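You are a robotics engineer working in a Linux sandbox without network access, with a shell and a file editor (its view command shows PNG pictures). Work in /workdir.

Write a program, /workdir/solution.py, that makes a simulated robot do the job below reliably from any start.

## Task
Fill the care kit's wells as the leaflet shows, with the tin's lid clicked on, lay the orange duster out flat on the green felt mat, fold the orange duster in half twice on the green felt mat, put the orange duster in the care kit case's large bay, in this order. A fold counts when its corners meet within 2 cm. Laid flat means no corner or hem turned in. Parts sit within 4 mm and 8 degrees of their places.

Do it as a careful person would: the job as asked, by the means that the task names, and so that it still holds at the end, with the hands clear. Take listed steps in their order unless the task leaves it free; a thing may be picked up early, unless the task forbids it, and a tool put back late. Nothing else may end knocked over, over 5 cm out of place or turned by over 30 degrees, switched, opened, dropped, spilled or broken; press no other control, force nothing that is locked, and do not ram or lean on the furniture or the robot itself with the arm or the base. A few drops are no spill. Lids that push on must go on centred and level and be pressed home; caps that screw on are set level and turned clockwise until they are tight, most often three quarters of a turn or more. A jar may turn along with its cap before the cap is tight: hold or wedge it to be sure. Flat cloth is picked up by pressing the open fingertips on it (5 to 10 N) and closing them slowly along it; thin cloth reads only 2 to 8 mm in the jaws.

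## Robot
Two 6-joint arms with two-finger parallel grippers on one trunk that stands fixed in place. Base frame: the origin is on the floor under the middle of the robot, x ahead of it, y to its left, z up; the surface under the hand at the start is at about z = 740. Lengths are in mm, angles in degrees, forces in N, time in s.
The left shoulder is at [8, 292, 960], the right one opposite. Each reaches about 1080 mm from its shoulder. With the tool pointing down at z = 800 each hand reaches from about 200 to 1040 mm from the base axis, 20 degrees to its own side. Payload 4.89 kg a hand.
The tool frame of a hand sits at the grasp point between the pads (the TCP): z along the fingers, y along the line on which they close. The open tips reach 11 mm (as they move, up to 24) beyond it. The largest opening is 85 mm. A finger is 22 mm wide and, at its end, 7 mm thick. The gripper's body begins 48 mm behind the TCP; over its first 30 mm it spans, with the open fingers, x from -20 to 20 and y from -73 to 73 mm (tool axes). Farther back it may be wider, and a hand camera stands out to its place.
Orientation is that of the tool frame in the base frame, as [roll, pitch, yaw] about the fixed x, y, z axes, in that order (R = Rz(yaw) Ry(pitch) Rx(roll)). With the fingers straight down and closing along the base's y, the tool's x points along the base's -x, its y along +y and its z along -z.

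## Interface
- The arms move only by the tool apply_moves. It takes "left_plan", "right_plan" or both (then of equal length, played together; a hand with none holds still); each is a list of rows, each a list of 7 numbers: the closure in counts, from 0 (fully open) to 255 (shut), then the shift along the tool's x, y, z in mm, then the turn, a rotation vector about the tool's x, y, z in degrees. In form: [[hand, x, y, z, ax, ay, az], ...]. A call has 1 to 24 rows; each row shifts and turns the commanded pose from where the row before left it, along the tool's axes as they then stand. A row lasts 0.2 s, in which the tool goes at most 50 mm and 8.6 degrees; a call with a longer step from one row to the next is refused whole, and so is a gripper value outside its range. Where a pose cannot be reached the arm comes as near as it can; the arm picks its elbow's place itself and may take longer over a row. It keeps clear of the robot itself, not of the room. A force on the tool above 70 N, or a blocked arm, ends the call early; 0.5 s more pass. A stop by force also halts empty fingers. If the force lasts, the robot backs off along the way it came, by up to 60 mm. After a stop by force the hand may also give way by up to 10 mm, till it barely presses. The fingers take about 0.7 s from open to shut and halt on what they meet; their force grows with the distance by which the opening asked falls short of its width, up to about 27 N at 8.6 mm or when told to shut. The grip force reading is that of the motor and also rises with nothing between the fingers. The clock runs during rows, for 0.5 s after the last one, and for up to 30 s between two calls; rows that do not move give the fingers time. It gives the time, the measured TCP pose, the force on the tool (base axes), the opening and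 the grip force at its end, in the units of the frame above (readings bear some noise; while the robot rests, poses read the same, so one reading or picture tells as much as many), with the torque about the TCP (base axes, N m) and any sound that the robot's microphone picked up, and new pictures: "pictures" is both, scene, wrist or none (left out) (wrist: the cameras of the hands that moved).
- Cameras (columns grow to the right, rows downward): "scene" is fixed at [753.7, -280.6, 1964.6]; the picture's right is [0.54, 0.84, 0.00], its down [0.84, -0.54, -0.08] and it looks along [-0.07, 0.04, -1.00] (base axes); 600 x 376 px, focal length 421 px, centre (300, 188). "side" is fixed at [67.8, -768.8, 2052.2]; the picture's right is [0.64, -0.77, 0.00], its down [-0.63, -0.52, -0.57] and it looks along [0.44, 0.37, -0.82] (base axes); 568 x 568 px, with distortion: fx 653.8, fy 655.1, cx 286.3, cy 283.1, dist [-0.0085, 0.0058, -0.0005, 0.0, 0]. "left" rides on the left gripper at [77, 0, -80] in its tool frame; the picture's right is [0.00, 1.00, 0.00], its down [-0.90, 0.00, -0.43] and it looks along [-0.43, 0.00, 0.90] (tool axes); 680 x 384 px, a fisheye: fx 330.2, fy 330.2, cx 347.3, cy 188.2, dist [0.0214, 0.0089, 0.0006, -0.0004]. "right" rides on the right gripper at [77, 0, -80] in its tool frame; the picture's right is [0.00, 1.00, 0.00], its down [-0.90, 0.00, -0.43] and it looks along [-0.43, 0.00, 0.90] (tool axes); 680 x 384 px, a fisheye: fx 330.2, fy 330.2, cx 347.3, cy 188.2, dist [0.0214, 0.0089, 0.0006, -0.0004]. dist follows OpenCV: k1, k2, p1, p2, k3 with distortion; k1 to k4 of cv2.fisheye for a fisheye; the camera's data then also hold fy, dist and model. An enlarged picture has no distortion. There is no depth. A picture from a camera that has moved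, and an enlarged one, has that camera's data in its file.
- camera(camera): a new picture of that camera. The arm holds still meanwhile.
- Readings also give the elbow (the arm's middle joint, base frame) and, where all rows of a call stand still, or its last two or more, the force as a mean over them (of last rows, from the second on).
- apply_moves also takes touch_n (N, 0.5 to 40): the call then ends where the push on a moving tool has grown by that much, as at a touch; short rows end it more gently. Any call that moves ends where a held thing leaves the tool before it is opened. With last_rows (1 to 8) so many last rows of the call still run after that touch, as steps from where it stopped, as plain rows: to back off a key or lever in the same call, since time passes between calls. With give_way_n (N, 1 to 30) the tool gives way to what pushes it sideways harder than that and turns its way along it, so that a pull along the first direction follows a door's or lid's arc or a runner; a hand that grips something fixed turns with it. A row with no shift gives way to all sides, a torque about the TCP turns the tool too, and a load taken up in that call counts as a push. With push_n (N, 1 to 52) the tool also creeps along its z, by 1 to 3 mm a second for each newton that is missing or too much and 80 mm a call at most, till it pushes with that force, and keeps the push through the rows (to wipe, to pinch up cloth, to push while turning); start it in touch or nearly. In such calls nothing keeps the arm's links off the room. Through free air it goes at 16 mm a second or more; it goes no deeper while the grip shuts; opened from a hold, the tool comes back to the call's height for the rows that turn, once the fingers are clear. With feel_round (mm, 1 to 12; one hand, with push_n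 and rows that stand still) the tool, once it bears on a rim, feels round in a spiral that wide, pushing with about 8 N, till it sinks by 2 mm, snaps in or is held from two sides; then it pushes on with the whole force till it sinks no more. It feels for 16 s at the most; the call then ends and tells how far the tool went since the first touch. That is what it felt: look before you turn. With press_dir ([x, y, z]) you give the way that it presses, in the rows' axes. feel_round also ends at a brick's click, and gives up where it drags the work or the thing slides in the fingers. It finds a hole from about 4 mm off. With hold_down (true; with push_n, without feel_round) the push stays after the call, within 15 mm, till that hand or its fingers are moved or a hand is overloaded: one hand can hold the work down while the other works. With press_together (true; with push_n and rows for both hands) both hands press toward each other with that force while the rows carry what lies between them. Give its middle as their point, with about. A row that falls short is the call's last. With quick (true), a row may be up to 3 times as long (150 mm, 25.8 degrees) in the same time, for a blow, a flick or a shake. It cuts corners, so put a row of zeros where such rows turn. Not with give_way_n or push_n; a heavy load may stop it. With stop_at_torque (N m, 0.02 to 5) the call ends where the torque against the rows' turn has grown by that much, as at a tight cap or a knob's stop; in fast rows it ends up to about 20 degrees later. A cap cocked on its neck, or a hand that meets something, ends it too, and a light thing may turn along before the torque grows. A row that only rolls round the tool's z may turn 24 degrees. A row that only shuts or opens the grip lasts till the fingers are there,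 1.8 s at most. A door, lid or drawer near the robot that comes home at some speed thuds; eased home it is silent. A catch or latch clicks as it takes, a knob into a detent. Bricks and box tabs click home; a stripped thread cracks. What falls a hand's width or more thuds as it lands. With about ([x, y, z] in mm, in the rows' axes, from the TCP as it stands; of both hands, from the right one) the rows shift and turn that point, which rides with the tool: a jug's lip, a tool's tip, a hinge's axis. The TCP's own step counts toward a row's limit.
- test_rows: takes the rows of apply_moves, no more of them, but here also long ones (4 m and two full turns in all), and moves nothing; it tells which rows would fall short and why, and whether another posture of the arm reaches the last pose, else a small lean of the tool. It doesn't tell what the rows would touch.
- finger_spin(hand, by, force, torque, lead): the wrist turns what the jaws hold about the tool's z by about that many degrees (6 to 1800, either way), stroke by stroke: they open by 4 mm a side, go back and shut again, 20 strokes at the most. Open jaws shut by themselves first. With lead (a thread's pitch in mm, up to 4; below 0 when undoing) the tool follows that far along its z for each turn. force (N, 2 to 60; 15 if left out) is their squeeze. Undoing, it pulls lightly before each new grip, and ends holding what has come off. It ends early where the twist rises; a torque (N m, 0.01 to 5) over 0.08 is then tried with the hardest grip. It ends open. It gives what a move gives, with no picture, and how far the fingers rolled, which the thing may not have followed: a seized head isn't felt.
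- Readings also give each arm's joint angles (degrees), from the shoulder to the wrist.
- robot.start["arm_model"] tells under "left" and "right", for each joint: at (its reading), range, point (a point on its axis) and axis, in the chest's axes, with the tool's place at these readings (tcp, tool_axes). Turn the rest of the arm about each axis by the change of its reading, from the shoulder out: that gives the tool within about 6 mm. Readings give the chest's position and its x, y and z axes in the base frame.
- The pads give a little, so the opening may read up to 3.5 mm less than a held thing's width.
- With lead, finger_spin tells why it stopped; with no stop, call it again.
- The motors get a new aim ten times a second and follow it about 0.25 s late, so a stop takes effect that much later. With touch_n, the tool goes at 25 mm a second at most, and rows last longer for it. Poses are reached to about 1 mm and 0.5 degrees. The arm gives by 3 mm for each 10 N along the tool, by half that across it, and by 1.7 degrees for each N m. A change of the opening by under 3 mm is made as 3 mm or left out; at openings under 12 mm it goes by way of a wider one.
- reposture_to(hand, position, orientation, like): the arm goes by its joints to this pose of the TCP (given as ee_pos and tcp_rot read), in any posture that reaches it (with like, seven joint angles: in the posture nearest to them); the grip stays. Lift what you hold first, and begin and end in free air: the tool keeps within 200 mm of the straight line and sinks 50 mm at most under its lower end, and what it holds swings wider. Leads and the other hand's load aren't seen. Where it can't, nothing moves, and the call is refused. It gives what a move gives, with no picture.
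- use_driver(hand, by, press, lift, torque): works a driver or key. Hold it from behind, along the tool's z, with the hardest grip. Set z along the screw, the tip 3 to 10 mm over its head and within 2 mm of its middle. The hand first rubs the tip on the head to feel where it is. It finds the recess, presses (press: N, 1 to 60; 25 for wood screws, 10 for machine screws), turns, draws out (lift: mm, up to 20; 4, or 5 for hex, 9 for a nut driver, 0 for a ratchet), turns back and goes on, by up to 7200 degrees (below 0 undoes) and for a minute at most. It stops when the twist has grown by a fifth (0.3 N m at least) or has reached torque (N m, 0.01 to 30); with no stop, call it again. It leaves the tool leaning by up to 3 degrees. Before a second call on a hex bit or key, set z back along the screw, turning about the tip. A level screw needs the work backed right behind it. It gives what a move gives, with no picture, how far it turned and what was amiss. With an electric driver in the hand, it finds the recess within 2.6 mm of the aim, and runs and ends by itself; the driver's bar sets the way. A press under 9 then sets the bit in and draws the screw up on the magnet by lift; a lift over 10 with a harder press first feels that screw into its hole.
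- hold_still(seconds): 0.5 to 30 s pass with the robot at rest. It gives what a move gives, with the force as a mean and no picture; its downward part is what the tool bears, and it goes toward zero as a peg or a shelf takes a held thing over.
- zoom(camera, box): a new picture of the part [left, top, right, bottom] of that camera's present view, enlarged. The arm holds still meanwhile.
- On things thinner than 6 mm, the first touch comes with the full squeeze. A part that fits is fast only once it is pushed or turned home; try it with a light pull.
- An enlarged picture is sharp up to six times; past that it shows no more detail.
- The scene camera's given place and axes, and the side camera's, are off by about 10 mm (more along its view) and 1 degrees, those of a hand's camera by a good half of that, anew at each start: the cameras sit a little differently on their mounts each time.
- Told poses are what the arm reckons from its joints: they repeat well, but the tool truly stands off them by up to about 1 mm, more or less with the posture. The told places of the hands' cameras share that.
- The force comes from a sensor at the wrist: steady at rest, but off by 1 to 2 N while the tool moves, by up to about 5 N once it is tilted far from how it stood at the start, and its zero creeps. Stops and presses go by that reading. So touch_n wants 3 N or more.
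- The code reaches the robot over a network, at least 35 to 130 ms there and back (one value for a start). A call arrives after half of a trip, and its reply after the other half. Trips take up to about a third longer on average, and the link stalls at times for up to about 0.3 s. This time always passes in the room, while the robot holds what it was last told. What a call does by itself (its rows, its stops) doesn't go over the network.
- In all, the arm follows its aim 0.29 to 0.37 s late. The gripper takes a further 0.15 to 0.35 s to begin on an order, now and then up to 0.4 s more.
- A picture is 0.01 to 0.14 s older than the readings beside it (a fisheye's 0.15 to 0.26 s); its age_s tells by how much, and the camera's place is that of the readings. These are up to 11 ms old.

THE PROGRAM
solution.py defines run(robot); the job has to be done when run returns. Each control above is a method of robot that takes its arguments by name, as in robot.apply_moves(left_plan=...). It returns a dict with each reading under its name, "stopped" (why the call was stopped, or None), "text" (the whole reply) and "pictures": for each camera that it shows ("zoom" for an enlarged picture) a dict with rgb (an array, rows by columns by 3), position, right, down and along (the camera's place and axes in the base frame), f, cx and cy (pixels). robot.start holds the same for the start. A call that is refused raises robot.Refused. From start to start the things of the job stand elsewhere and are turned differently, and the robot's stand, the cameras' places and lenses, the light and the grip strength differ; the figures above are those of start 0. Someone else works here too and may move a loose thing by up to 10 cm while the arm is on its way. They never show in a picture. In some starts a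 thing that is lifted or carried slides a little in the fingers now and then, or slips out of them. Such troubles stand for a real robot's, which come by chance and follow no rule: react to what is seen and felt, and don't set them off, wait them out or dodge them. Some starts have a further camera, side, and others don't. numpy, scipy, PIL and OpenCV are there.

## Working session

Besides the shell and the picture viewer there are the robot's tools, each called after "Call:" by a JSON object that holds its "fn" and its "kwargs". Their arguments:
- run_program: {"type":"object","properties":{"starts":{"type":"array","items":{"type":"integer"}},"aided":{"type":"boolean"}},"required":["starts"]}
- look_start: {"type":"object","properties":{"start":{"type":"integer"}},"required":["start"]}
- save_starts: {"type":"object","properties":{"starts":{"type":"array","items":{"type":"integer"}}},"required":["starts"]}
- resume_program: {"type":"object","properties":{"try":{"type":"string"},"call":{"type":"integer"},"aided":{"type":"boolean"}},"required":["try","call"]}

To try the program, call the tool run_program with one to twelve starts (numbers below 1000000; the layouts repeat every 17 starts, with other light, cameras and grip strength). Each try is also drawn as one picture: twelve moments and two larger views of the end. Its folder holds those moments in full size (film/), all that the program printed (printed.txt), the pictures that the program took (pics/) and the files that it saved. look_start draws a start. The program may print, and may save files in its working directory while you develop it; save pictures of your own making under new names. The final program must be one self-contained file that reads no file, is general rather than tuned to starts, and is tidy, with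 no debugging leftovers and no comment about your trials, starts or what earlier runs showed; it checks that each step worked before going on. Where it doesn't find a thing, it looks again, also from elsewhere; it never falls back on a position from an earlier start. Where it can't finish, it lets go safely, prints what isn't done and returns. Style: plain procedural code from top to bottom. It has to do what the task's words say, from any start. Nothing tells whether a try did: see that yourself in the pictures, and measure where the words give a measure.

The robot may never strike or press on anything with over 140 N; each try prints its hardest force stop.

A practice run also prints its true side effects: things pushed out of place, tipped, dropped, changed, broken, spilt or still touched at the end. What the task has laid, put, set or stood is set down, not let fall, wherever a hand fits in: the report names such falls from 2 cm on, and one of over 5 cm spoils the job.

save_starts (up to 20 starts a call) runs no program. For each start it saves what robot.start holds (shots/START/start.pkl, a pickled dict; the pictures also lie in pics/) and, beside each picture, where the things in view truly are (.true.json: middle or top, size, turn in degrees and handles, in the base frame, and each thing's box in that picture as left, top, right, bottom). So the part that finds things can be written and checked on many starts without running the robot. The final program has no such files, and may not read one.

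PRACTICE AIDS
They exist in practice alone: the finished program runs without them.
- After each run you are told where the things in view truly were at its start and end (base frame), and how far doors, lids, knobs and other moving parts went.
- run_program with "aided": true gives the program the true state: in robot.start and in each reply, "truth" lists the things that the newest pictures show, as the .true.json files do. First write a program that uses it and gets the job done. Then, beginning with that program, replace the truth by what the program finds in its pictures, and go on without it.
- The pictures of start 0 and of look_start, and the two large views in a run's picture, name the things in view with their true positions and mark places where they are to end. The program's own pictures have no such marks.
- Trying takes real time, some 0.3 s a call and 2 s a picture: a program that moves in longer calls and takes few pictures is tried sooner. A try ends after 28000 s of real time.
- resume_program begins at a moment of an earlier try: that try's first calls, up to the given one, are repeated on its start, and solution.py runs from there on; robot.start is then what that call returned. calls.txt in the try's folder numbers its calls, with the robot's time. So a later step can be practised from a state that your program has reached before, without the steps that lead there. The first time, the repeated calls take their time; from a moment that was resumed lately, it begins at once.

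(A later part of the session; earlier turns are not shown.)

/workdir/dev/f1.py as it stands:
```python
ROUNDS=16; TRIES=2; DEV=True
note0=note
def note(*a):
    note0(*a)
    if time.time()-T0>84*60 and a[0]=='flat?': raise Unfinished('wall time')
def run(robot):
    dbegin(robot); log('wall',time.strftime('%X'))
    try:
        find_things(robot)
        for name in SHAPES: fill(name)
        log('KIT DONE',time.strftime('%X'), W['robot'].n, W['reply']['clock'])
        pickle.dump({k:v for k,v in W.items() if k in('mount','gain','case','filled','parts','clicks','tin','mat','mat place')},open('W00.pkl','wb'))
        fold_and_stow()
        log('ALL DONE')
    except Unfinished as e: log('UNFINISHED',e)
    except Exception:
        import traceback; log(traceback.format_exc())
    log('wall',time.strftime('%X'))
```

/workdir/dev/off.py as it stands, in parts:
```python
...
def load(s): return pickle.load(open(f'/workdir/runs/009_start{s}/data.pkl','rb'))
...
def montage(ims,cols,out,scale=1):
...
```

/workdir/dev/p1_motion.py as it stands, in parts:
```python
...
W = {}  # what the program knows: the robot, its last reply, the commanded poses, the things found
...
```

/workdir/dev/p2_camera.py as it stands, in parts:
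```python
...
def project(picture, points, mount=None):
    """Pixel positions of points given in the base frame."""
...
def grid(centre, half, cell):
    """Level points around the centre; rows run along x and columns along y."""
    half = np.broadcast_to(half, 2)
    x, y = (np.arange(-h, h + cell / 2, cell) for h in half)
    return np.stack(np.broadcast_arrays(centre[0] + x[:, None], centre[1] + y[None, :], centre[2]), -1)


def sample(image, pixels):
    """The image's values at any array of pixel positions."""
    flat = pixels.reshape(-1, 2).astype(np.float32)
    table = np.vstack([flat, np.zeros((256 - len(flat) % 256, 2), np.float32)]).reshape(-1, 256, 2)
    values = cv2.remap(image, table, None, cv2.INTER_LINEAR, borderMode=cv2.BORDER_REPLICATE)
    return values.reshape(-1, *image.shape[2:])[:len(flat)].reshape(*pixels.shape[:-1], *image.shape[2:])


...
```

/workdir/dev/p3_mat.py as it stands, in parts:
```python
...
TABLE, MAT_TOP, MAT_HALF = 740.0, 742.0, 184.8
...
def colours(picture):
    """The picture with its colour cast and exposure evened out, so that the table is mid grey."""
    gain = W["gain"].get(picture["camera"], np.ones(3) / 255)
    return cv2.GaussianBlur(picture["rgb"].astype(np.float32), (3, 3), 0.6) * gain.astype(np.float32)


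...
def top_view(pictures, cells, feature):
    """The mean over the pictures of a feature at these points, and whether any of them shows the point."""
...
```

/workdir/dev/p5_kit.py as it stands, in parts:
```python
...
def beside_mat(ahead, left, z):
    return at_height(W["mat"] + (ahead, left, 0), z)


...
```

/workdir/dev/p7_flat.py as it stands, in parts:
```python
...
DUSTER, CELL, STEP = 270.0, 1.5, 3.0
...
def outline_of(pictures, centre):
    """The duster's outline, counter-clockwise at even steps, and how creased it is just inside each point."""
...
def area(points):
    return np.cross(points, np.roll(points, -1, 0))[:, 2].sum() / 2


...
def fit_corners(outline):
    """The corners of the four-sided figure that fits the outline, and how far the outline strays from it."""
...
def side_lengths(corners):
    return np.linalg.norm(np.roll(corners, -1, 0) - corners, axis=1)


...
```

```bash
cd /workdir; cp -r dev/p*.py dev/dbg.py dev/f1.py $(mkdir -p dev/old/v66 && echo dev/old/v66); cat dev/off.py dev/fl.py dev/lint.py dev/mock.py /tmp/a.py; grep -l "BRING BACK" runs/*/log.txt runs/*/*/log.txt 2>/dev/null | tail -5; python3 dev/fl.py runs/066* | cut -c1-260
```

```text
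import sys,pickle,glob,json,time
for f in sorted(glob.glob('/workdir/dev/p[0-9]*.py')): exec(open(f).read())
from PIL import Image
np.set_printoptions(suppress=True,linewidth=200,precision=2)
W['mount']={}; W['gain']={}
STARTS=[17,2,3,4,5,8,9,11,12,13,14,24]
def load(s): return pickle.load(open(f'/workdir/runs/009_start{s}/data.pkl','rb'))
def loadcal(s):
    W.update(pickle.load(open(f'/workdir/dev/cal{s}.pkl','rb'))); return load(s)
def montage(ims,cols,out,scale=1):
    ims=[i if i.dtype==np.uint8 else np.clip(i*255,0,255).astype(np.uint8) for i in ims]
    h=max(i.shape[0] for i in ims); w=max(i.shape[1] for i in ims)
    rows=-(-len(ims)//cols); M=np.zeros((rows*h,cols*w,3),np.uint8)
    for k,i in enumerate(ims):
        if i.ndim==2: i=np.dstack([i]*3)
        M[k//cols*h:k//cols*h+i.shape[0],k%cols*w:k%cols*w+i.shape[1]]=i
    if scale!=1: M=cv2.resize(M,None,fx=scale,fy=scale,interpolation=cv2.INTER_AREA if scale<1 else cv2.INTER_CUBIC)
    Image.fromarray(M).save('/workdir/pics/'+out)
def truths(s):
    T={}
    for f in glob.glob(f'/workdir/shots/{s}/pics/*.true.json'):
        j=json.load(open(f))
        for t in (j if isinstance(j,list) else j.get('things',j)): T[t['name']]=t
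    return T
W['base']={'left':vec(60,420,960),'right':vec(60,-420,960)}
FULL=dict(tin='beeswax tin',lid='beeswax tin lid',brush='buffing brush',slicker='edge slicker',eraser='suede eraser',dauber='wool dauber',dye='leather dye bottle',oil='leather oil bottle')
def tpose(T,n):
    t=T[FULL[n]]; return vec(*t['centre'][:2],t['foot_top_z'][0]), t['yaw']+(90 if n=='eraser' else 0)
import sys,re,ast,numpy as np,itertools
for d in sys.argv[1:]:
    L=open(d+'/log.txt').read().splitlines()
    kit=[l for l in L if 'KIT DONE' in l]
    print('==',d.split('/')[-1],L[0],kit[0] if kit else '','|',L[-2][:70],L[-1])
    n=0; show=False
    for l in L:
        if l.startswith("   cloth"): prev=l
        if 'flat?' in l: n+=1; show=False; last=l
        elif l.startswith('   cloth'):
            if not show: continue
            show=False
            c=np.array(ast.literal_eval(re.search(r'\[\[.*\]\]',l).group(0)),float)
            sp=max(np.linalg.norm((a-b)[:2]) for a,b in itertools.combinations(c,2))
            if sp<150: print('      ',(c-c.mean(0)*(1,1,0)).round().astype(int).tolist(),'spread',round(sp))
            else:
                D=np.linalg.norm((c[:,None]-c)[...,:2],axis=2)+np.eye(4)*999
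                print('      ',c.astype(int).tolist(),np.unique(D.min(1).round()))
        elif 'measured' in l:
            print('      ',re.sub(r' open.*','',prev[10:]) if 0 else '',end='\r') if 0 else None
            c=np.array(ast.literal_eval(re.search(r'\[\[.*\]\]',prev).group(0)),float)
            sp=max(np.linalg.norm((a-b)[:2]) for a,b in itertools.combinations(c,2))
            D=np.linalg.norm((c[:,None]-c)[...,:2],axis=2)+np.eye(4)*999
            print('  ',re.sub(r'^\[(\d+)/\d+ ',r'[\1 ',l).split('|')[0],(c-c.mean(0)*(1,1,0)*(sp<150)).round().astype(int).tolist(),('spread',round(sp)) if sp<150 else np.unique(D.min(1).round()))
        elif any(k in l for k in('fold 1','caught','lifted','in bay?','BRING','REOPEN','LOST','AGAIN')):
            if 'fold 1' in l: print('   rounds',n,last.split('|')[0].split('flat?')[1]); n=0
            l=re.sub(r'^\[(\d+)/\d+ ',r'[\1 ',l); print('  ',l[:120])
        if l.startswith('   cloth'): prev=l
    if n: print('   rounds',n)
    c=np.array(ast.literal_eval(re.search(r'\[\[.*\]\]',prev).group(0)),float) if kit else np.zeros((4,3))
    print('   END spread',round(max(np.linalg.norm((a-b)[:2]) for a,b in itertools.combinations(c,2))))
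import ast,sys,builtins,symtable,collections,inspect
f=sys.argv[1] if len(sys.argv)>1 else '/workdir/solution.py'
src=open(f).read(); tree=ast.parse(src)
names=collections.Counter(); sigs={}
for n in tree.body:
    if isinstance(n,(ast.FunctionDef,ast.ClassDef)):
        names[n.name]+=1
        if isinstance(n,ast.FunctionDef): sigs[n.name]=n.args
    elif isinstance(n,ast.Assign):
        for t in n.targets:
            for m in ast.walk(t):
                if isinstance(m,ast.Name) and isinstance(m.ctx,ast.Store): names[m.id]+=1
    elif isinstance(n,(ast.Import,ast.ImportFrom)):
        for a in n.names: names[(a.asname or a.name).split('.')[0]]+=1
print('dups',[k for k,v in names.items() if v>1])
used=set()
def walk(t):
    for s in t.get_symbols():
        if s.is_global() and s.is_referenced():
            used.add(s.get_name())
            if s.get_name() not in names and not hasattr(builtins,s.get_name()): print('undefined',s.get_name(),'in',t.get_name())
    for c in t.get_children(): walk(c)
walk(symtable.symtable(src,f,'exec'))
print('unused',[k for k in names if k not in used])
for fn in [n for n in tree.body if isinstance(n,ast.FunctionDef)]:
    local={m.id for m in ast.walk(fn) if isinstance(m,ast.Name) and isinstance(m.ctx,ast.Store)}|{a.arg for m in ast.walk(fn) if isinstance(m,ast.arguments) for a in m.args}
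    inner={m.name for m in ast.walk(fn) if isinstance(m,ast.FunctionDef) and m is not fn}
    for c in ast.walk(fn):
        if isinstance(c,ast.Call) and isinstance(c.func,ast.Name) and c.func.id in sigs and c.func.id not in inner:
            if c.func.id in local: print('shadowed call',c.func.id,'in',fn.name); continue
            a=sigs[c.func.id]
            if any(isinstance(x,ast.Starred) for x in c.args): continue
            kw=[k.arg for k in c.keywords if k.arg]
            pos=[x.arg for x in a.args]
            if len(c.args)>len(pos) and not a.vararg: print('too many',c.func.id,c.lineno)
            need=pos[len(c.args):len(pos)-len(a.defaults)]
            if [x for x in need if x not in kw]: print('too few',c.func.id,c.lineno)
            if not a.kwarg and [k for k in kw if k not in pos]: print('bad kw',c.func.id,c.lineno)
print('lines',src.count('\n'),'long',[(i+1,len(l)) for i,l in enumerate(src.splitlines()) if len(l)>135][:40])
exec(open('/workdir/dev/off.py').read())
import os; os.makedirs('/tmp/mock',exist_ok=True); os.chdir('/tmp/mock')
exec(open('/workdir/dev/dbg.py').read())
class Mock:
    Refused=RuntimeError
    def __init__(s,start,pics):
        s.start=start; s.r={k:v for k,v in start.items() if k!='pictures'}; s.pics=pics; s.n=0; s.worst={}; s.r['clock']=0
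    def apply_moves(s,**k):
        for h in HANDS:
            rows=k.get(h+'_plan')
            if rows is None: continue
            assert 1<=len(rows)<=24
            p=np.array(s.r[h+'_ee_pos'],float); R=Rotation.from_euler('xyz',s.r[h+'_tcp_rot'],degrees=True).as_matrix()
            for row in rows:
                lim=3 if k.get('quick') else 1
                assert 0<=row[0]<=255 and np.linalg.norm(row[1:4])<=50*lim and np.linalg.norm(row[4:])<=8.6*lim,row
                p=p+R@row[1:4]; R=R@Rotation.from_rotvec(row[4:],degrees=True).as_matrix()
                sl=slack(h,p,R)
                if sl<3: print('REACH',h,(p-W['mat']).round(),round(sl))
            s.r[h+'_ee_pos']=p; s.r[h+'_tcp_rot']=Rotation.from_matrix(R).as_euler('xyz',degrees=True)
            s.r[h+'_finger_gap']=max(2.0,float(np.interp(row[0],[0,40,80,120,160,200,241,255],[85,72.4,58.4,45.2,32.4,18.5,4,0])))
        s.r['clock']+=1; s.r['stopped']=None; s.r['text']=''
        return dict(s.r)
    def camera(s,camera): return dict(s.r,pictures={camera:s.pics[camera]})
def mock(n=2):
    D,T,start=loadcal(n); keepW={k:W[k] for k in('mount','gain','mat','case','mat place')}
    dbegin(Mock(start,{h:[d for d in D if d['camera']==h and d['tag']=='cal'][0] for h in HANDS})); W.update(keepW); W['truth']=T
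def square(c,yaw,hx=130,hy=130):
    k=c+np.array([(hx,hy,0),(-hx,hy,0),(-hx,-hy,0),(hx,-hy,0)])@spin(UP,yaw).T
    return k,np.vstack([np.linspace(a,b,int(np.linalg.norm(a-b)/3),endpoint=False) for a,b in zip(k,np.roll(k,-1,0))])
Mock.hold_still=lambda s,seconds: dict(s.r)
exec(open('/workdir/dev/mock.py').read())
import glob, traceback
ROUNDS=3; TRIES=1; DEV=True
def show(*a): pass
def cl(*a): pass
def big(*a): pass
def cloth_left(o): return 0
_g=gap
def gap(h): return max(_g(h),5)
mock(2)
n=0
for f in sorted(glob.glob('/workdir/runs/020_start*/views.pkl')):
    V=pickle.load(open(f,'rb'))
    for v in V[1:2]:
        W.update(v['W']); W['missed']=[]; W['mat place']=vec(*W['mat'],0)
        W['filled']=list(SHAPES); W['parts']={}
        W['robot'].r.pics={p['camera']:p for p in v['pictures']}
        t=time.time()
        try:
            W["in the way"]=obstacles()
            outline,creased=view_duster()
            merit,inward,grips=best_hem(outline,creased)
            print(f.split('/')[3],W['mat'],round(area(outline)/270**2,2),round(merit,2),flush=True)
            if grips: lay_by_hem(inward,grips)
        except Exception: traceback.print_exc()
    n+=1
    for c in range(4):
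        k,o=square(beside_mat(-35,25,745),5,135,135)
        o=o[np.linalg.norm(o-k[c],axis=1)>18]
        view_duster(); print('smooth',smooth_corner(o,k),end=' ')
    print('fold1');view_duster(); fold_first(k)
    k,o=square(beside_mat(max(-85,522-W["mat"][0]),42,745),0,68,135)
    print('reopen',fold_place()-W['mat']);view_duster(); reopen(k); print('fold2');view_duster(); fold_second(k)
    k,o=square(beside_mat(-85,110,745),0,68,68)
    print('bay');view_duster(); put_in_bay(k); duster_at_case()
runs/063_start58/log.txt
runs/063_start63/log.txt
runs/063_start64/log.txt
runs/063_start66/log.txt
runs/066_start81/log.txt
== 066_start68 wall 09:06:05 KIT DONE 09:22:37 273 474.2 | ALL DONE wall 09:46:53
   rounds 4  1.01 [274.1 265.5 274.6 272.9] 5.45 
   [1808 #353] fold 1 -0.06 [-152.   22. -742.] |  | gap 2.1 2.1
   [1904 #361] measured [137.4 137.5 269.9 277.2] 6.89  [[-21, 161, 1], [-14, -111, 1], [-17, -115, 2], [-16, 156, 11]] [5. 7.]
   [1995 #371] caught 0.1 1.4 |  | gap 84.8 2.3
   [2014 #372] lifted |  | gap 84.8 2.3
   [2190 #389] measured [137.  137.7 139.9 144.3] 4.26  [[-6, 5, 1], [6, -10, 9], [2, 1, 16], [0, 5, 1]] ('spread', 19)
   [2294 #399] caught 0.04 -2.3 |  | gap 84.8 5.2
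   [2307 #400] lifted |  | gap 84.8 5.2
   [2448 #413] in bay? [29.1 18.2] [7.3 8.5] 131.54 137.9 0.91 |  | gap 84.8 85.3
   END spread 15
== 066_start69 wall 09:07:24 KIT DONE 09:25:52 352 586.5 | ALL DONE wall 09:48:15
   [994 #320] LOST oil right [ 421.3 -248.3  890.1] | stopped in row 16 (right hand): the held thing lef | gap 49.6 0.0 | t
   rounds 5  1.0 [270.3 271.7 268.  271.1] 5.07 
   [1842 #426] fold 1 3.9 [ -65.2   22.  -742. ] |  | gap 2.0 2.0
   [1983 #434] measured [133.7 133.9 272.4 279.8] 5.58  [[71, -118, 1], [71, -110, 1], [71, 162, 1], [70, 153, 3]] [8. 9.]
   [2063 #443] caught 0.04 1.6 |  | gap 85.1 2.5
   [2078 #444] lifted |  | gap 85.1 2.5
   [2232 #461] measured [135.7 137.2 140.5 141.8] 5.23  [[-1, 5, 13], [1, -4, 9], [1, 3, 1], [0, -5, 2]] ('spread', 10)
   [2298 #470] caught 0.0 -2.6 |  | gap 85.1 4.8
   [2305 #471] lifted |  | gap 85.1 4.8
   [2451 #484] in bay? [15.6 15. ] [17.6  7.2] 139.95 143.34 0.89 |  | gap 85.1 85.1
   END spread 26
== 066_start71 wall 09:07:24 KIT DONE 09:19:39 238 403.4 | ALL DONE wall 09:41:33
   rounds 4  1.02 [274.2 268.7 276.2 273.2] 5.36 
   [1408 #317] fold 1 -1.01 [-152.   42. -742.] |  | gap 2.0 2.0
   [1531 #325] measured [134.4 137.  272.8 281.5] 4.93  [[-15, 184, 1], [-13, 178, 1], [-16, -98, 3], [-15, -92, 1]] [6.]
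   [1614 #335] caught 0.0 2.2 |  | gap 85.1 3.3
   [1629 #336] lifted |  | gap 85.1 3.3
   [1757 #355] measured [136.4 137.3 138.7 141.5] 3.44  [[-1, 7, 1], [2, -1, 1], [-2, 4, 6], [2, -9, 7]] ('spread', 16)
   [1834 #365] caught 0.0 2.5 |  | gap 85.1 9.7
   [1852 #366] lifted |  | gap 85.1 9.2
   [2049 #378] in bay? [12.8 21. ] [23.9  5.1] 135.21 138.66 0.89 |  | gap 85.1 85.1
   END spread 19
== 066_start72 wall 09:06:10  | UNFINISHED the lid can't be picked up wall 09:19:39
   END spread 0
== 066_start74 wall 09:06:06 KIT DONE 09:22:01 296 525.5 | ALL DONE wall 09:59:36
   rounds 10  0.99 [273.4 263.4 270.9 267.4] 6.54 
   [2771 #461] fold 1 -5.15 [-152.   22. -742.] |  | gap 2.0 2.0
   [2827 #469] measured [131.9 138.4 267.5 279.5] 9.83  [[-19, 163, 1], [-18, -107, 9], [-16, -117, 2], [-16, 155, 1]] [ 9. 10.]
   [2863 #478] caught 0.0 1.5 |  | gap 85.3 2.4
   [2873 #479] lifted |  | gap 85.3 2.4
   [2974 #496] measured [136.5 138.4 142.1 143.4] 6.0  [[-3, 16, 1], [1, -10, 4], [3, -8, 6], [0, 2, 1]] ('spread', 26)
   [3034 #505] caught 0.11 -2.6 |  | gap 85.3 9.2
   [3046 #506] lifted |  | gap 85.3 9.2
   [3210 #519] in bay? [-37.2   5.2] [ -2.9 -16.7] 131.7 237.17 0.64 |  | gap 85.3 85.3
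   END spread 192
== 066_start76 wall 09:07:24 KIT DONE 09:27:33 339 598.8 | UNFINISHED the duster doesn't get folded and put away wall 10:06:03
   [359 #83] LOST tin right [676.5  91.4 872.3] | stopped in row 5 (right hand): the held thing left | gap 69.1 4.3 | true 
   rounds 5  1.02 [276.  274.1 268.7 274.4] 8.26 
   [2365 #439] fold 1 -0.62 [-152.    38.7 -742. ] |  | gap 1.9 1.6
   [2435 #447] measured [132.2 148.2 272.3 297.9] 22.8  [[-19, 183, 15], [-14, 169, 1], [-30, -106, 1], [0, -89, 1]] [15. 34.]
   [2435 #447] REOPEN True |  | gap 84.9 85.2
   rounds 1  1.02 [272.7 272.1 271.7 276.4] 5.21 
   [2663 #480] fold 1 -0.86 [-152.    38.7 -742. ] |  | gap 1.9 1.9
   [2715 #488] measured [129.3 138.1 277.  282.2] 8.62  [[-23, 177, 5], [-16, 174, 2], [-15, -102, 1], [-13, -94, 1]] [8.]
   [2759 #498] caught 0.06 1.3 |  | gap 85.2 2.5
   [2764 #499] lifted |  | gap 85.2 2.5
   [2867 #518] measured [136.1 136.9 140.7 143. ] 3.1  [[-11, 5, 3], [-2, 4, 1], [5, 5, 8], [7, -15, 6]] ('spread', 27)
   [2945 #528] caught 0.76 2.2 |  | gap 85.2 2.5
   [2988 #532] CATCH AGAIN |  | gap 85.2 50.8
   [3037 #540] caught 0.57 2.8 |  | gap 85.2 8.1
   [3077 #544] CATCH AGAIN |  | gap 85.2 56.1
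   [3140 #554] caught 0.43 1.8 |  | gap 85.2 2.5
   [3152 #555] lifted |  | gap 85.2 2.5
   [3201 #560] CATCH AGAIN |  | gap 85.2 61.7
   [3211 #564] measured [116.  127.7 129.7 148.7] 10.73  [[-19, 8, 3], [-4, 7, 1], [10, 5, 1], [12, -20, 1]] ('spread', 42)
   [3285 #574] caught 0.96 2.7 |  | gap 85.2 2.5
   [3323 #578] CATCH AGAIN |  | gap 85.2 49.9
   [3371 #589] caught 0.62 1.2 |  | gap 85.2 3.1
   [3400 #593] CATCH AGAIN |  | gap 85.2 56.1
   [3456 #602] caught 0.62 2.4 |  | gap 85.2 3.7
   [3506 #606] CATCH AGAIN |  | gap 85.2 61.7
   END spread 58
== 066_start77 wall 09:07:19 KIT DONE 09:24:40 286 506.7 | ALL DONE wall 10:35:30
   rounds 6  1.01 [275.  265.2 270.6 276.2] 5.33 
   [2203 #394] fold 1 -3.57 [-152.   22. -742.] |  | gap 2.0 2.0
   [2298 #402] measured [137.1 138.  275.1 277.1] 6.24  [[-15, 160, 1], [-16, -113, 1], [-19, -118, 1], [-13, 153, 1]] [6. 7.]
   [2337 #411] caught 0.75 1.8 |  | gap 85.2 7.6
   [2394 #415] CATCH AGAIN |  | gap 85.2 46.0
   [2437 #423] caught 0.65 1.4 |  | gap 85.2 2.8
   [2467 #427] CATCH AGAIN |  | gap 85.2 52.0
   [2508 #435] caught 0.72 1.8 |  | gap 85.2 2.8
   [2538 #439] CATCH AGAIN |  | gap 85.2 58.0
   [2545 #443] measured [138.1 140.  238.4 265.4] 21.24  [[-14, 157, 3], [-28, -92, 1], [-32, -91, 2], [-13, 152, 1]] [4. 5.]
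   rounds 12  1.03 [275.5 275.5 270.1 275.2] 6.52 
   [4533 #672] fold 1 1.48 [-152.   22. -742.] |  | gap 2.0 2.0
   [4642 #680] measured [137.1 139.2 275.6 279.4] 5.73  [[-15, -119, 1], [-15, 153, 4], [-14, 157, 5], [-15, -116, 2]] [3. 4.]
   [4700 #689] caught 0.28 1.8 |  | gap 85.2 6.8
   [4748 #693] CATCH AGAIN |  | gap 85.2 46.4
   [4814 #701] caught 0.08 1.8 |  | gap 85.2 4.0
   [4826 #702] lifted |  | gap 85.2 3.2
   [4942 #719] measured [138.3 141.3 142.2 144.8] 3.81  [[2, -11, 9], [-1, 8, 3], [-1, 13, 5], [0, -10, 9]] ('spread', 24)
   [5036 #731] caught 0.0 1.5 |  | gap 85.2 4.0
   [5045 #732] lifted |  | gap 85.2 4.0
   [5097 #737] CATCH AGAIN |  | gap 85.2 50.0
   [5160 #745] caught 0.01 2.6 |  | gap 85.2 5.6
   [5172 #746] lifted |  | gap 85.2 5.6
   [5291 #759] in bay? [25.3 10.5] [5.5 8.3] 136.13 150.3 0.86 |  | gap 85.2 85.2
   END spread 25
== 066_start78 wall 09:07:18 KIT DONE 09:22:07 283 489.3 | ALL DONE wall 09:49:40
   rounds 5  1.02 [276.  271.7 267.4 275.1] 6.98 
   [1734 #372] fold 1 2.38 [-152.   42. -742.] |  | gap 2.0 2.0
   [1827 #380] measured [136.9 137.8 275.  276.1] 4.96  [[-15, -97, 1], [-14, -94, 1], [-18, 179, 1], [-14, 179, 2]] [3. 4.]
   [1927 #389] caught 0.21 1.6 |  | gap 84.8 2.8
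   [1984 #393] CATCH AGAIN |  | gap 84.8 46.5
   [2056 #401] caught 0.14 1.7 |  | gap 84.8 2.8
   [2112 #405] CATCH AGAIN |  | gap 84.8 52.0
   [2186 #413] caught 0.03 1.9 |  | gap 84.8 2.5
   [2200 #414] lifted |  | gap 84.8 2.5
   [2316 #433] measured [136.2 138.2 142.2 144.4] 6.51  [[6, 0, 5], [4, -11, 4], [-6, 5, 1], [-2, 7, 3]] ('spread', 19)
   [2398 #444] caught 0.0 -2.3 |  | gap 84.8 4.5
   [2410 #445] lifted |  | gap 84.8 4.5
   [2542 #459] in bay? [17.1 15.8] [18.2 10.2] 135.76 137.09 0.94 |  | gap 84.8 85.2
   END spread 17
== 066_start80 wall 09:06:08 KIT DONE 09:25:27 330 584.9 | UNFINISHED the duster isn't found wall 09:31:57
   rounds 2
   END spread 353
== 066_start81 wall 09:07:24 KIT DONE 09:23:46 307 540.7 | UNFINISHED the duster doesn't get folded and put away wall 10:20:29
   [1513 #352] BRING BACK |  | gap 2.9 2.0
   rounds 11  1.0 [271.8 269.2 266.1 274.7] 7.49 
   [2725 #481] fold 1 0.14 [-152.   22. -742.] |  | gap 2.0 2.0
   [2778 #489] measured [127.8 145.1 270.2 282. ] 11.87  [[-1, -108, 1], [-30, -117, 5], [-20, 159, 1], [-21, 161, 15]] [ 2. 30.]
   [2778 #489] REOPEN True |  | gap 85.1 85.1
   rounds 10  0.99 [266.  269.9 271.4 271.1] 10.52 
   [3389 #607] fold 1 -1.56 [-152.   22. -742.] |  | gap 2.0 2.0
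   [3449 #615] measured [129.5 135.7 272.3 281.4] 8.8  [[-27, -117, 1], [-17, -113, 5], [-14, 162, 4], [-13, 155, 4]] [ 7. 11.]
   [3500 #624] caught 0.15 2.0 |  | gap 85.1 10.1
   [3533 #628] CATCH AGAIN |  | gap 85.1 46.4
   [3564 #636] caught 0.07 1.6 |  | gap 85.1 9.5
   [3569 #637] lifted |  | gap 85.1 9.5
   [3639 #654] measured [134.7 135.  146.6 164.1] 8.05  [[-12, -24, 12], [2, -4, 6], [3, 21, 1], [6, 7, 3]] ('spread', 47)
   [3703 #663] caught 0.08 2.8 |  | gap 85.1 2.3
   [3717 #664] lifted |  | gap 85.1 2.3
   [3775 #669] CATCH AGAIN |  | gap 85.1 50.0
   [3842 #678] caught 0.24 2.3 |  | gap 85.1 2.3
   [3854 #679] lifted |  | gap 85.1 2.3
   [3902 #684] CATCH AGAIN |  | gap 85.1 56.3
   [3966 #692] caught 0.03 2.8 |  | gap 85.1 2.0
   [3975 #693] lifted |  | gap 85.1 2.0
   [4016 #698] CATCH AGAIN |  | gap 85.1 62.5
   [4024 #702] measured [ 85.3 137.8 151.1 171. ] 25.77  [[0, -28, 5], [2, -6, 3], [-2, 25, 1], [0, 10, 3]] ('spread', 53)
   [4085 #711] caught 0.86 2.8 |  | gap 85.1 2.9
   [4110 #715] CATCH AGAIN |  | gap 85.1 50.4
   [4184 #724] caught 1.0 2.5 |  | gap 85.1 2.9
   [4226 #728] CATCH AGAIN |  | gap 85.1 56.0
   [4311 #737] caught 0.99 2.4 |  | gap 85.1 3.2
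   [4367 #741] CATCH AGAIN |  | gap 85.1 61.6
   END spread 90
== 066_start82 wall 09:06:05 KIT DONE 09:23:30 279 506.8 | ALL DONE wall 09:56:31
   rounds 7  1.0 [277.  275.  265.6 260.3] 7.29 
   [2544 #413] fold 1 -1.54 [-152.   22. -742.] |  | gap 2.0 1.5
   [2612 #421] measured [135.  139.2 274.5 275.7] 7.68  [[-17, -115, 2], [-14, -112, 1], [-18, 158, 15], [-14, 156, 13]] [4.]
   [2660 #430] caught 0.0 1.6 |  | gap 85.3 2.4
   [2669 #431] lifted |  | gap 85.3 2.4
   [2764 #448] measured [135.7 136.5 136.5 139.7] 4.71  [[-6, 7, 8], [-3, 4, 14], [3, -3, 1], [6, -9, 2]] ('spread', 20)
   [2809 #458] caught 0.04 2.2 |  | gap 85.3 3.6
   [2816 #459] lifted |  | gap 85.3 3.6
   [2846 #464] CATCH AGAIN |  | gap 85.3 50.4
   [2887 #472] caught 0.04 2.8 |  | gap 85.3 4.8
   [2893 #473] lifted |  | gap 85.3 4.8
   [3026 #485] in bay? [21.9 10.2] [ 6.7 12. ] 143.7 145.35 0.87 |  | gap 85.3 85.3
   END spread 33
== 066_start84 wall 09:06:06 KIT DONE 09:21:08 278 490.3 | UNFINISHED the duster doesn't get folded and put away wall 10:15:44
   rounds 5  1.02 [275.8 269.2 273.6 274.8] 4.54 
   [1718 #368] fold 1 -3.2 [-152.    23.4 -742. ] |  | gap 2.0 2.0
   [1822 #376] measured [137.7 138.1 274.9 279.3] 4.33  [[-15, -115, 1], [-14, 160, 1], [-14, 164, 5], [-19, -107, 16]] [4. 9.]
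   [1882 #385] caught 0.0 1.9 |  | gap 84.8 3.1
   [1895 #386] lifted |  | gap 84.8 3.1
   [2075 #403] measured [137.4 138.9 139.3 142.4] 4.05  [[3, -4, 8], [2, 0, 1], [3, 0, 5], [-7, 4, 4]] ('spread', 12)
   [2199 #413] caught 0.85 -2.2 |  | gap 84.8 5.3
   [2280 #417] CATCH AGAIN |  | gap 84.8 51.2
   [2365 #427] caught 0.79 -2.0 |  | gap 84.8 4.5
   [2398 #431] CATCH AGAIN |  | gap 84.8 56.3
   [2471 #442] caught 0.92 -1.9 |  | gap 84.8 5.3
   [2511 #446] CATCH AGAIN |  | gap 84.8 62.4
   [2519 #450] measured [117.6 129.4 136.1 141.7] 12.65  [[4, -6, 7], [-4, 2, 1], [0, 3, 4], [-1, 2, 4]] ('spread', 11)
   [2573 #459] caught 1.0 -2.5 |  | gap 84.8 3.1
   [2608 #463] CATCH AGAIN |  | gap 84.8 50.1
   [2674 #473] caught 1.0 -1.7 |  | gap 84.8 5.3
   [2709 #477] CATCH AGAIN |  | gap 84.8 56.3
   [2769 #487] caught 1.0 -2.1 |  | gap 84.8 5.6
   [2797 #491] CATCH AGAIN |  | gap 84.8 61.9
   rounds 8  1.01 [275.4 273.4 266.9 271.6] 4.29 
   [3835 #630] fold 1 12.22 [-152.   24. -742.] |  | gap 2.0 2.0
   [3931 #638] measured [135.8 136.7 270.8 282. ] 9.33  [[-15, -117, 6], [-19, 158, 4], [-20, 167, 1], [-14, -109, 2]] [8. 9.]
   [3989 #647] caught 0.14 1.5 |  | gap 85.1 2.5
   [4024 #651] CATCH AGAIN |  | gap 85.1 46.5
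   [4069 #659] caught 0.5 1.6 |  | gap 85.1 2.5
   [4102 #663] CATCH AGAIN |  | gap 85.1 52.1
   [4143 #671] caught 0.14 1.6 |  | gap 85.1 2.8
   [4172 #675] CATCH AGAIN |  | gap 85.1 58.5
   [4178 #679] measured [135.5 144.6 233.6 274.2] 18.78  [[-14, -91, 1], [-18, 157, 4], [-20, 167, 1], [-30, -80, 1]] [10. 19.]
   END spread 258
```

```bash
cd /workdir; cat > /tmp/o1.py <<'EOF'
exec(open('/workdir/dev/off.py').read())
ims=[]
for k in (19,21,22,24):
    v=pickle.load(open(f'/workdir/runs/066_start81/view{k}.pkl','rb')); W.update(v['W']); P=v['pictures']
    cells=grid(beside_mat(0,30,MAT_TOP+3),(215,215),CELL)
    row=[]
    for p in P:
        r,seen=top_view([p],cells,redness)
        row.append(cv2.applyColorMap(np.uint8(np.clip((r+0.12)/0.4,0,1)*255)[::-1,::-1],cv2.COLORMAP_JET)[...,::-1])
    rgb=np.dstack([top_view(P,cells,lambda p:colours(p)[...,c])[0] for c in range(3)])
    im=np.clip(rgb*255,0,255).astype(np.uint8).copy()
    o,_=outline_of(P,beside_mat(0,30,MAT_TOP+3))
    for q in o:
        u=(q-cells[0,0])/CELL; cv2.circle(im,(int(u[1]),int(u[0])),0,(255,255,255))
    ims+=[im[::-1,::-1]]+row
    print(k,v['truth']['lies_open'],fit_corners(o)[1],W['gain'],np.median(top_view(P,cells,redness)[0][cv2.pointPolygonTest is None or slice(120,170),120:170]))
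montage(ims[:6]+ims[6:],6,'o1.png',0.9)
EOF
python3 /tmp/o1.py
```

```text
19 0.97 51.724007383094076 {'left': array([0., 0., 0.]), 'right': array([0., 0., 0.])} 0.11174023523926735
21 0.98 16.17208387150265 {'left': array([0., 0., 0.]), 'right': array([0., 0., 0.])} 0.11463919281959534
22 0.99 15.28786697536625 {'left': array([0., 0., 0.]), 'right': array([0., 0., 0.])} 0.13021205365657806
24 0.99 16.511095775562772 {'left': array([0., 0., 0.]), 'right': array([0., 0., 0.])} 0.12948545813560486
```

View /workdir/pics/o1.png

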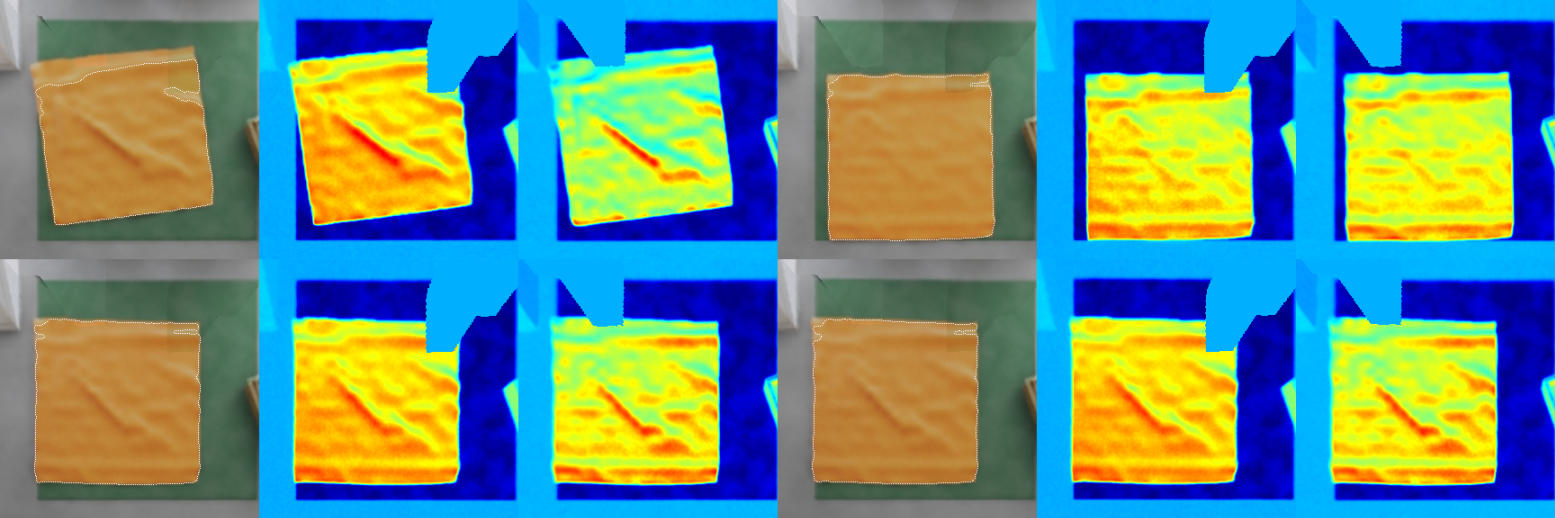

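```bash
cd /workdir; nproc; cat > /tmp/o2.py <<'EOF'
exec(open('/workdir/dev/off.py').read())
from multiprocessing import Pool
red0=redness
def red1(picture):
    red, green, blue = np.moveaxis(colours(picture), -1, 0)
    total=red + green + blue + 0.15
    return np.maximum((red - green)/total, (red - blue)/total - 0.15)
def one(f):
    global redness
    v=pickle.load(open(f,'rb')); W.update(v['W']); P=v['pictures']; out=[]
    if not v['truth']: return None
    for r in (red0,red1):
        redness=r
        o=outline_of(P,beside_mat(0,30,MAT_TOP+3))[0]; c,a=fit_corners(o)
        out.append((area(o)/270**2,a,*np.sort(side_lengths(c))))
    return f.split('/')[3]+'/'+f[-6:-4],v['truth']['lies_open'],np.array(out)
F=sorted(glob.glob('/workdir/runs/066_start*/view*.pkl'))
with Pool(4) as p: R=[r for r in p.map(one,F) if r]
print(len(R))
D=[]
for n,op,o in R:
    d=o[1]-o[0]
    if o[0,1]<12 and o[1,1]<12: D.append(d)
    if abs(d[0])>0.02 or (min(o[:,1])<20 and abs(d[1])>2): print(n,op,o[0].round(2),o[1].round(2))
print(np.mean(D,0),np.std(D,0),len(D))
EOF
time python3 /tmp/o2.py
```

```text
2
150
066_start81/04 0.3 [  0.29  19.79  86.88 123.73 191.96 196.72] [  0.29  22.24  85.71 124.99 196.56 201.13]
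066_start84/03 0.52 [  0.48  18.23 130.   188.83 215.75 237.47] [  0.49  12.92 131.25 188.82 215.21 244.49]
[ 0.    0.01  0.02 -0.02  0.03  0.03] [0.   0.13 0.16 0.18 0.14 0.17] 74
real	0m11.445s
user	0m20.181s
sys	0m1.350s
```

```bash
cd /workdir; cat > /tmp/o3.py <<'EOF'
exec(open('/workdir/dev/off.py').read())
v=pickle.load(open('/workdir/runs/066_start81/view19.pkl','rb')); W.update(v['W']); P=v['pictures']
print({k:g*255 for k,g in W['gain'].items()})
for a,l in ((110,60),(95,60),(60,-60),(0,30),(-80,60),(160,0),(-100,-150),(-100,215)):
    for p in P:
        q=beside_mat(a,l,745); c=sample(colours(p),project(p,q[None]))[0]; s=c.sum()+0.15
        print(a,l,p['camera'],sample(p['rgb'],project(p,q[None]))[0],round((c[0]-c[1])/s,3),round((c[1]-c[2])/s,3),end=' | ')
    print()
EOF
python3 /tmp/o3.py
```

```text
{'left': array([0.83, 0.82, 0.84]), 'right': array([0.7 , 0.72, 0.75])}
110 60 left [254 190 117] 0.108 0.115 | 110 60 right [255 221 133] 0.041 0.128 | 
95 60 left [242 160  63] 0.162 0.183 | 95 60 right [254 187  78] 0.104 0.187 | 
60 -60 left [255 201 137] 0.087 0.095 | 60 -60 right [255 219 122] 0.044 0.144 | 
0 30 left [242 158  61] 0.167 0.187 | 0 30 right [255 181  72] 0.119 0.193 | 
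-80 60 left [241 160  63] 0.161 0.187 | -80 60 right [254 186  75] 0.108 0.192 | 
160 0 left [ 86 124  96] -0.104 0.072 | 160 0 right [102 138 104] -0.098 0.075 | 
-100 -150 left [ 79 116  88] -0.108 0.075 | -100 -150 right [ 96 134 101] -0.105 0.078 | 
-100 215 left [156 158 156] -0.002 -0.003 | -100 215 right [187 180 173] 0.002 0.001 | 
```

```bash
cd /workdir; python3 - <<'EOF'
s=open('/tmp/o2.py').read()
s=s.replace("    return np.maximum((red - green)/total, (red - blue)/total - 0.15)","    return np.maximum(red - green, np.where(picture['rgb'][...,0]>248, 0.55*(red - blue), -9))/total")
open('/tmp/o2.py','w').write(s)
EOF
python3 /tmp/o2.py; cat /tmp/b.py
```

```text
150
066_start81/03 0.35 [  0.3   31.84 118.43 126.1  159.18 210.06] [  0.33  27.64 112.14 129.02 167.88 210.11]
066_start81/16 0.99 [  1.01  13.01 266.59 270.11 273.87 275.28] [  1.01   9.47 267.01 270.23 273.8  275.09]
066_start81/18 0.97 [  0.99  13.26 263.92 267.74 272.34 273.51] [  0.99  10.93 263.92 267.48 272.31 273.51]
066_start81/19 0.97 [  0.88  51.72 233.33 248.64 266.99 268.7 ] [  0.99  12.71 262.54 268.06 270.26 272.86]
066_start81/21 0.98 [  1.01  16.17 268.3  270.56 273.85 275.16] [  1.01   9.11 268.89 272.3  272.68 274.59]
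066_start81/22 0.99 [  1.    15.29 264.95 269.1  272.6  273.92] [  1.     9.2  268.04 271.28 271.3  273.16]
066_start81/24 0.99 [  0.99  16.51 265.26 269.39 272.52 273.33] [  1.     9.24 265.62 271.08 272.2  272.75]
066_start81/40 0.27 [  0.25  25.77  85.25 137.84 151.06 170.99] [  0.26  14.47 117.98 126.65 142.83 168.41]
066_start84/03 0.52 [  0.48  18.23 130.   188.83 215.75 237.47] [  0.49  13.66 132.76 187.79 214.98 246.06]
[ 0.   -0.07  0.    0.07 -0.01  0.02] [0.   0.31 0.06 0.28 0.12 0.15] 73
exec(open('/workdir/dev/off.py').read())
def note(*a): print(*[np.round(x,2) if not isinstance(x,str) else x for x in a],end=' ')
ims=[]
for d in sorted(glob.glob('/workdir/runs/06[0-3]_start*')):
    K=[pickle.load(open(f,'rb')) for f in sorted(glob.glob(d+'/keep*.pkl'))]
    K=[k for k in K if k[0]=='bay']
    if len(K)<2: continue
    W.update(K[0][3]); P=[K[0][2],K[1][2]]
    bay=case_point(*BAY[:2],FLOOR+8); f=cover_at(bay,P)
    print(d[-11:],end=' ')
    if f is None: print(None); continue
    print(lies_in_bay(f[1]))
    cells=grid(bay,130,1.0)
    im=np.clip(np.dstack([top_view(P,cells,lambda p:colours(p)[...,k])[0] for k in range(3)])*255,0,255).astype(np.uint8).copy()
    for p in f[1]: q=(p-cells[0,0]); cv2.circle(im,(int(q[1]),int(q[0])),1,(255,255,255))
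    cv2.putText(im,d[-11:],(3,12),0,0.4,(255,255,0),1); ims.append(im)
montage(ims,6,'a.png')
```

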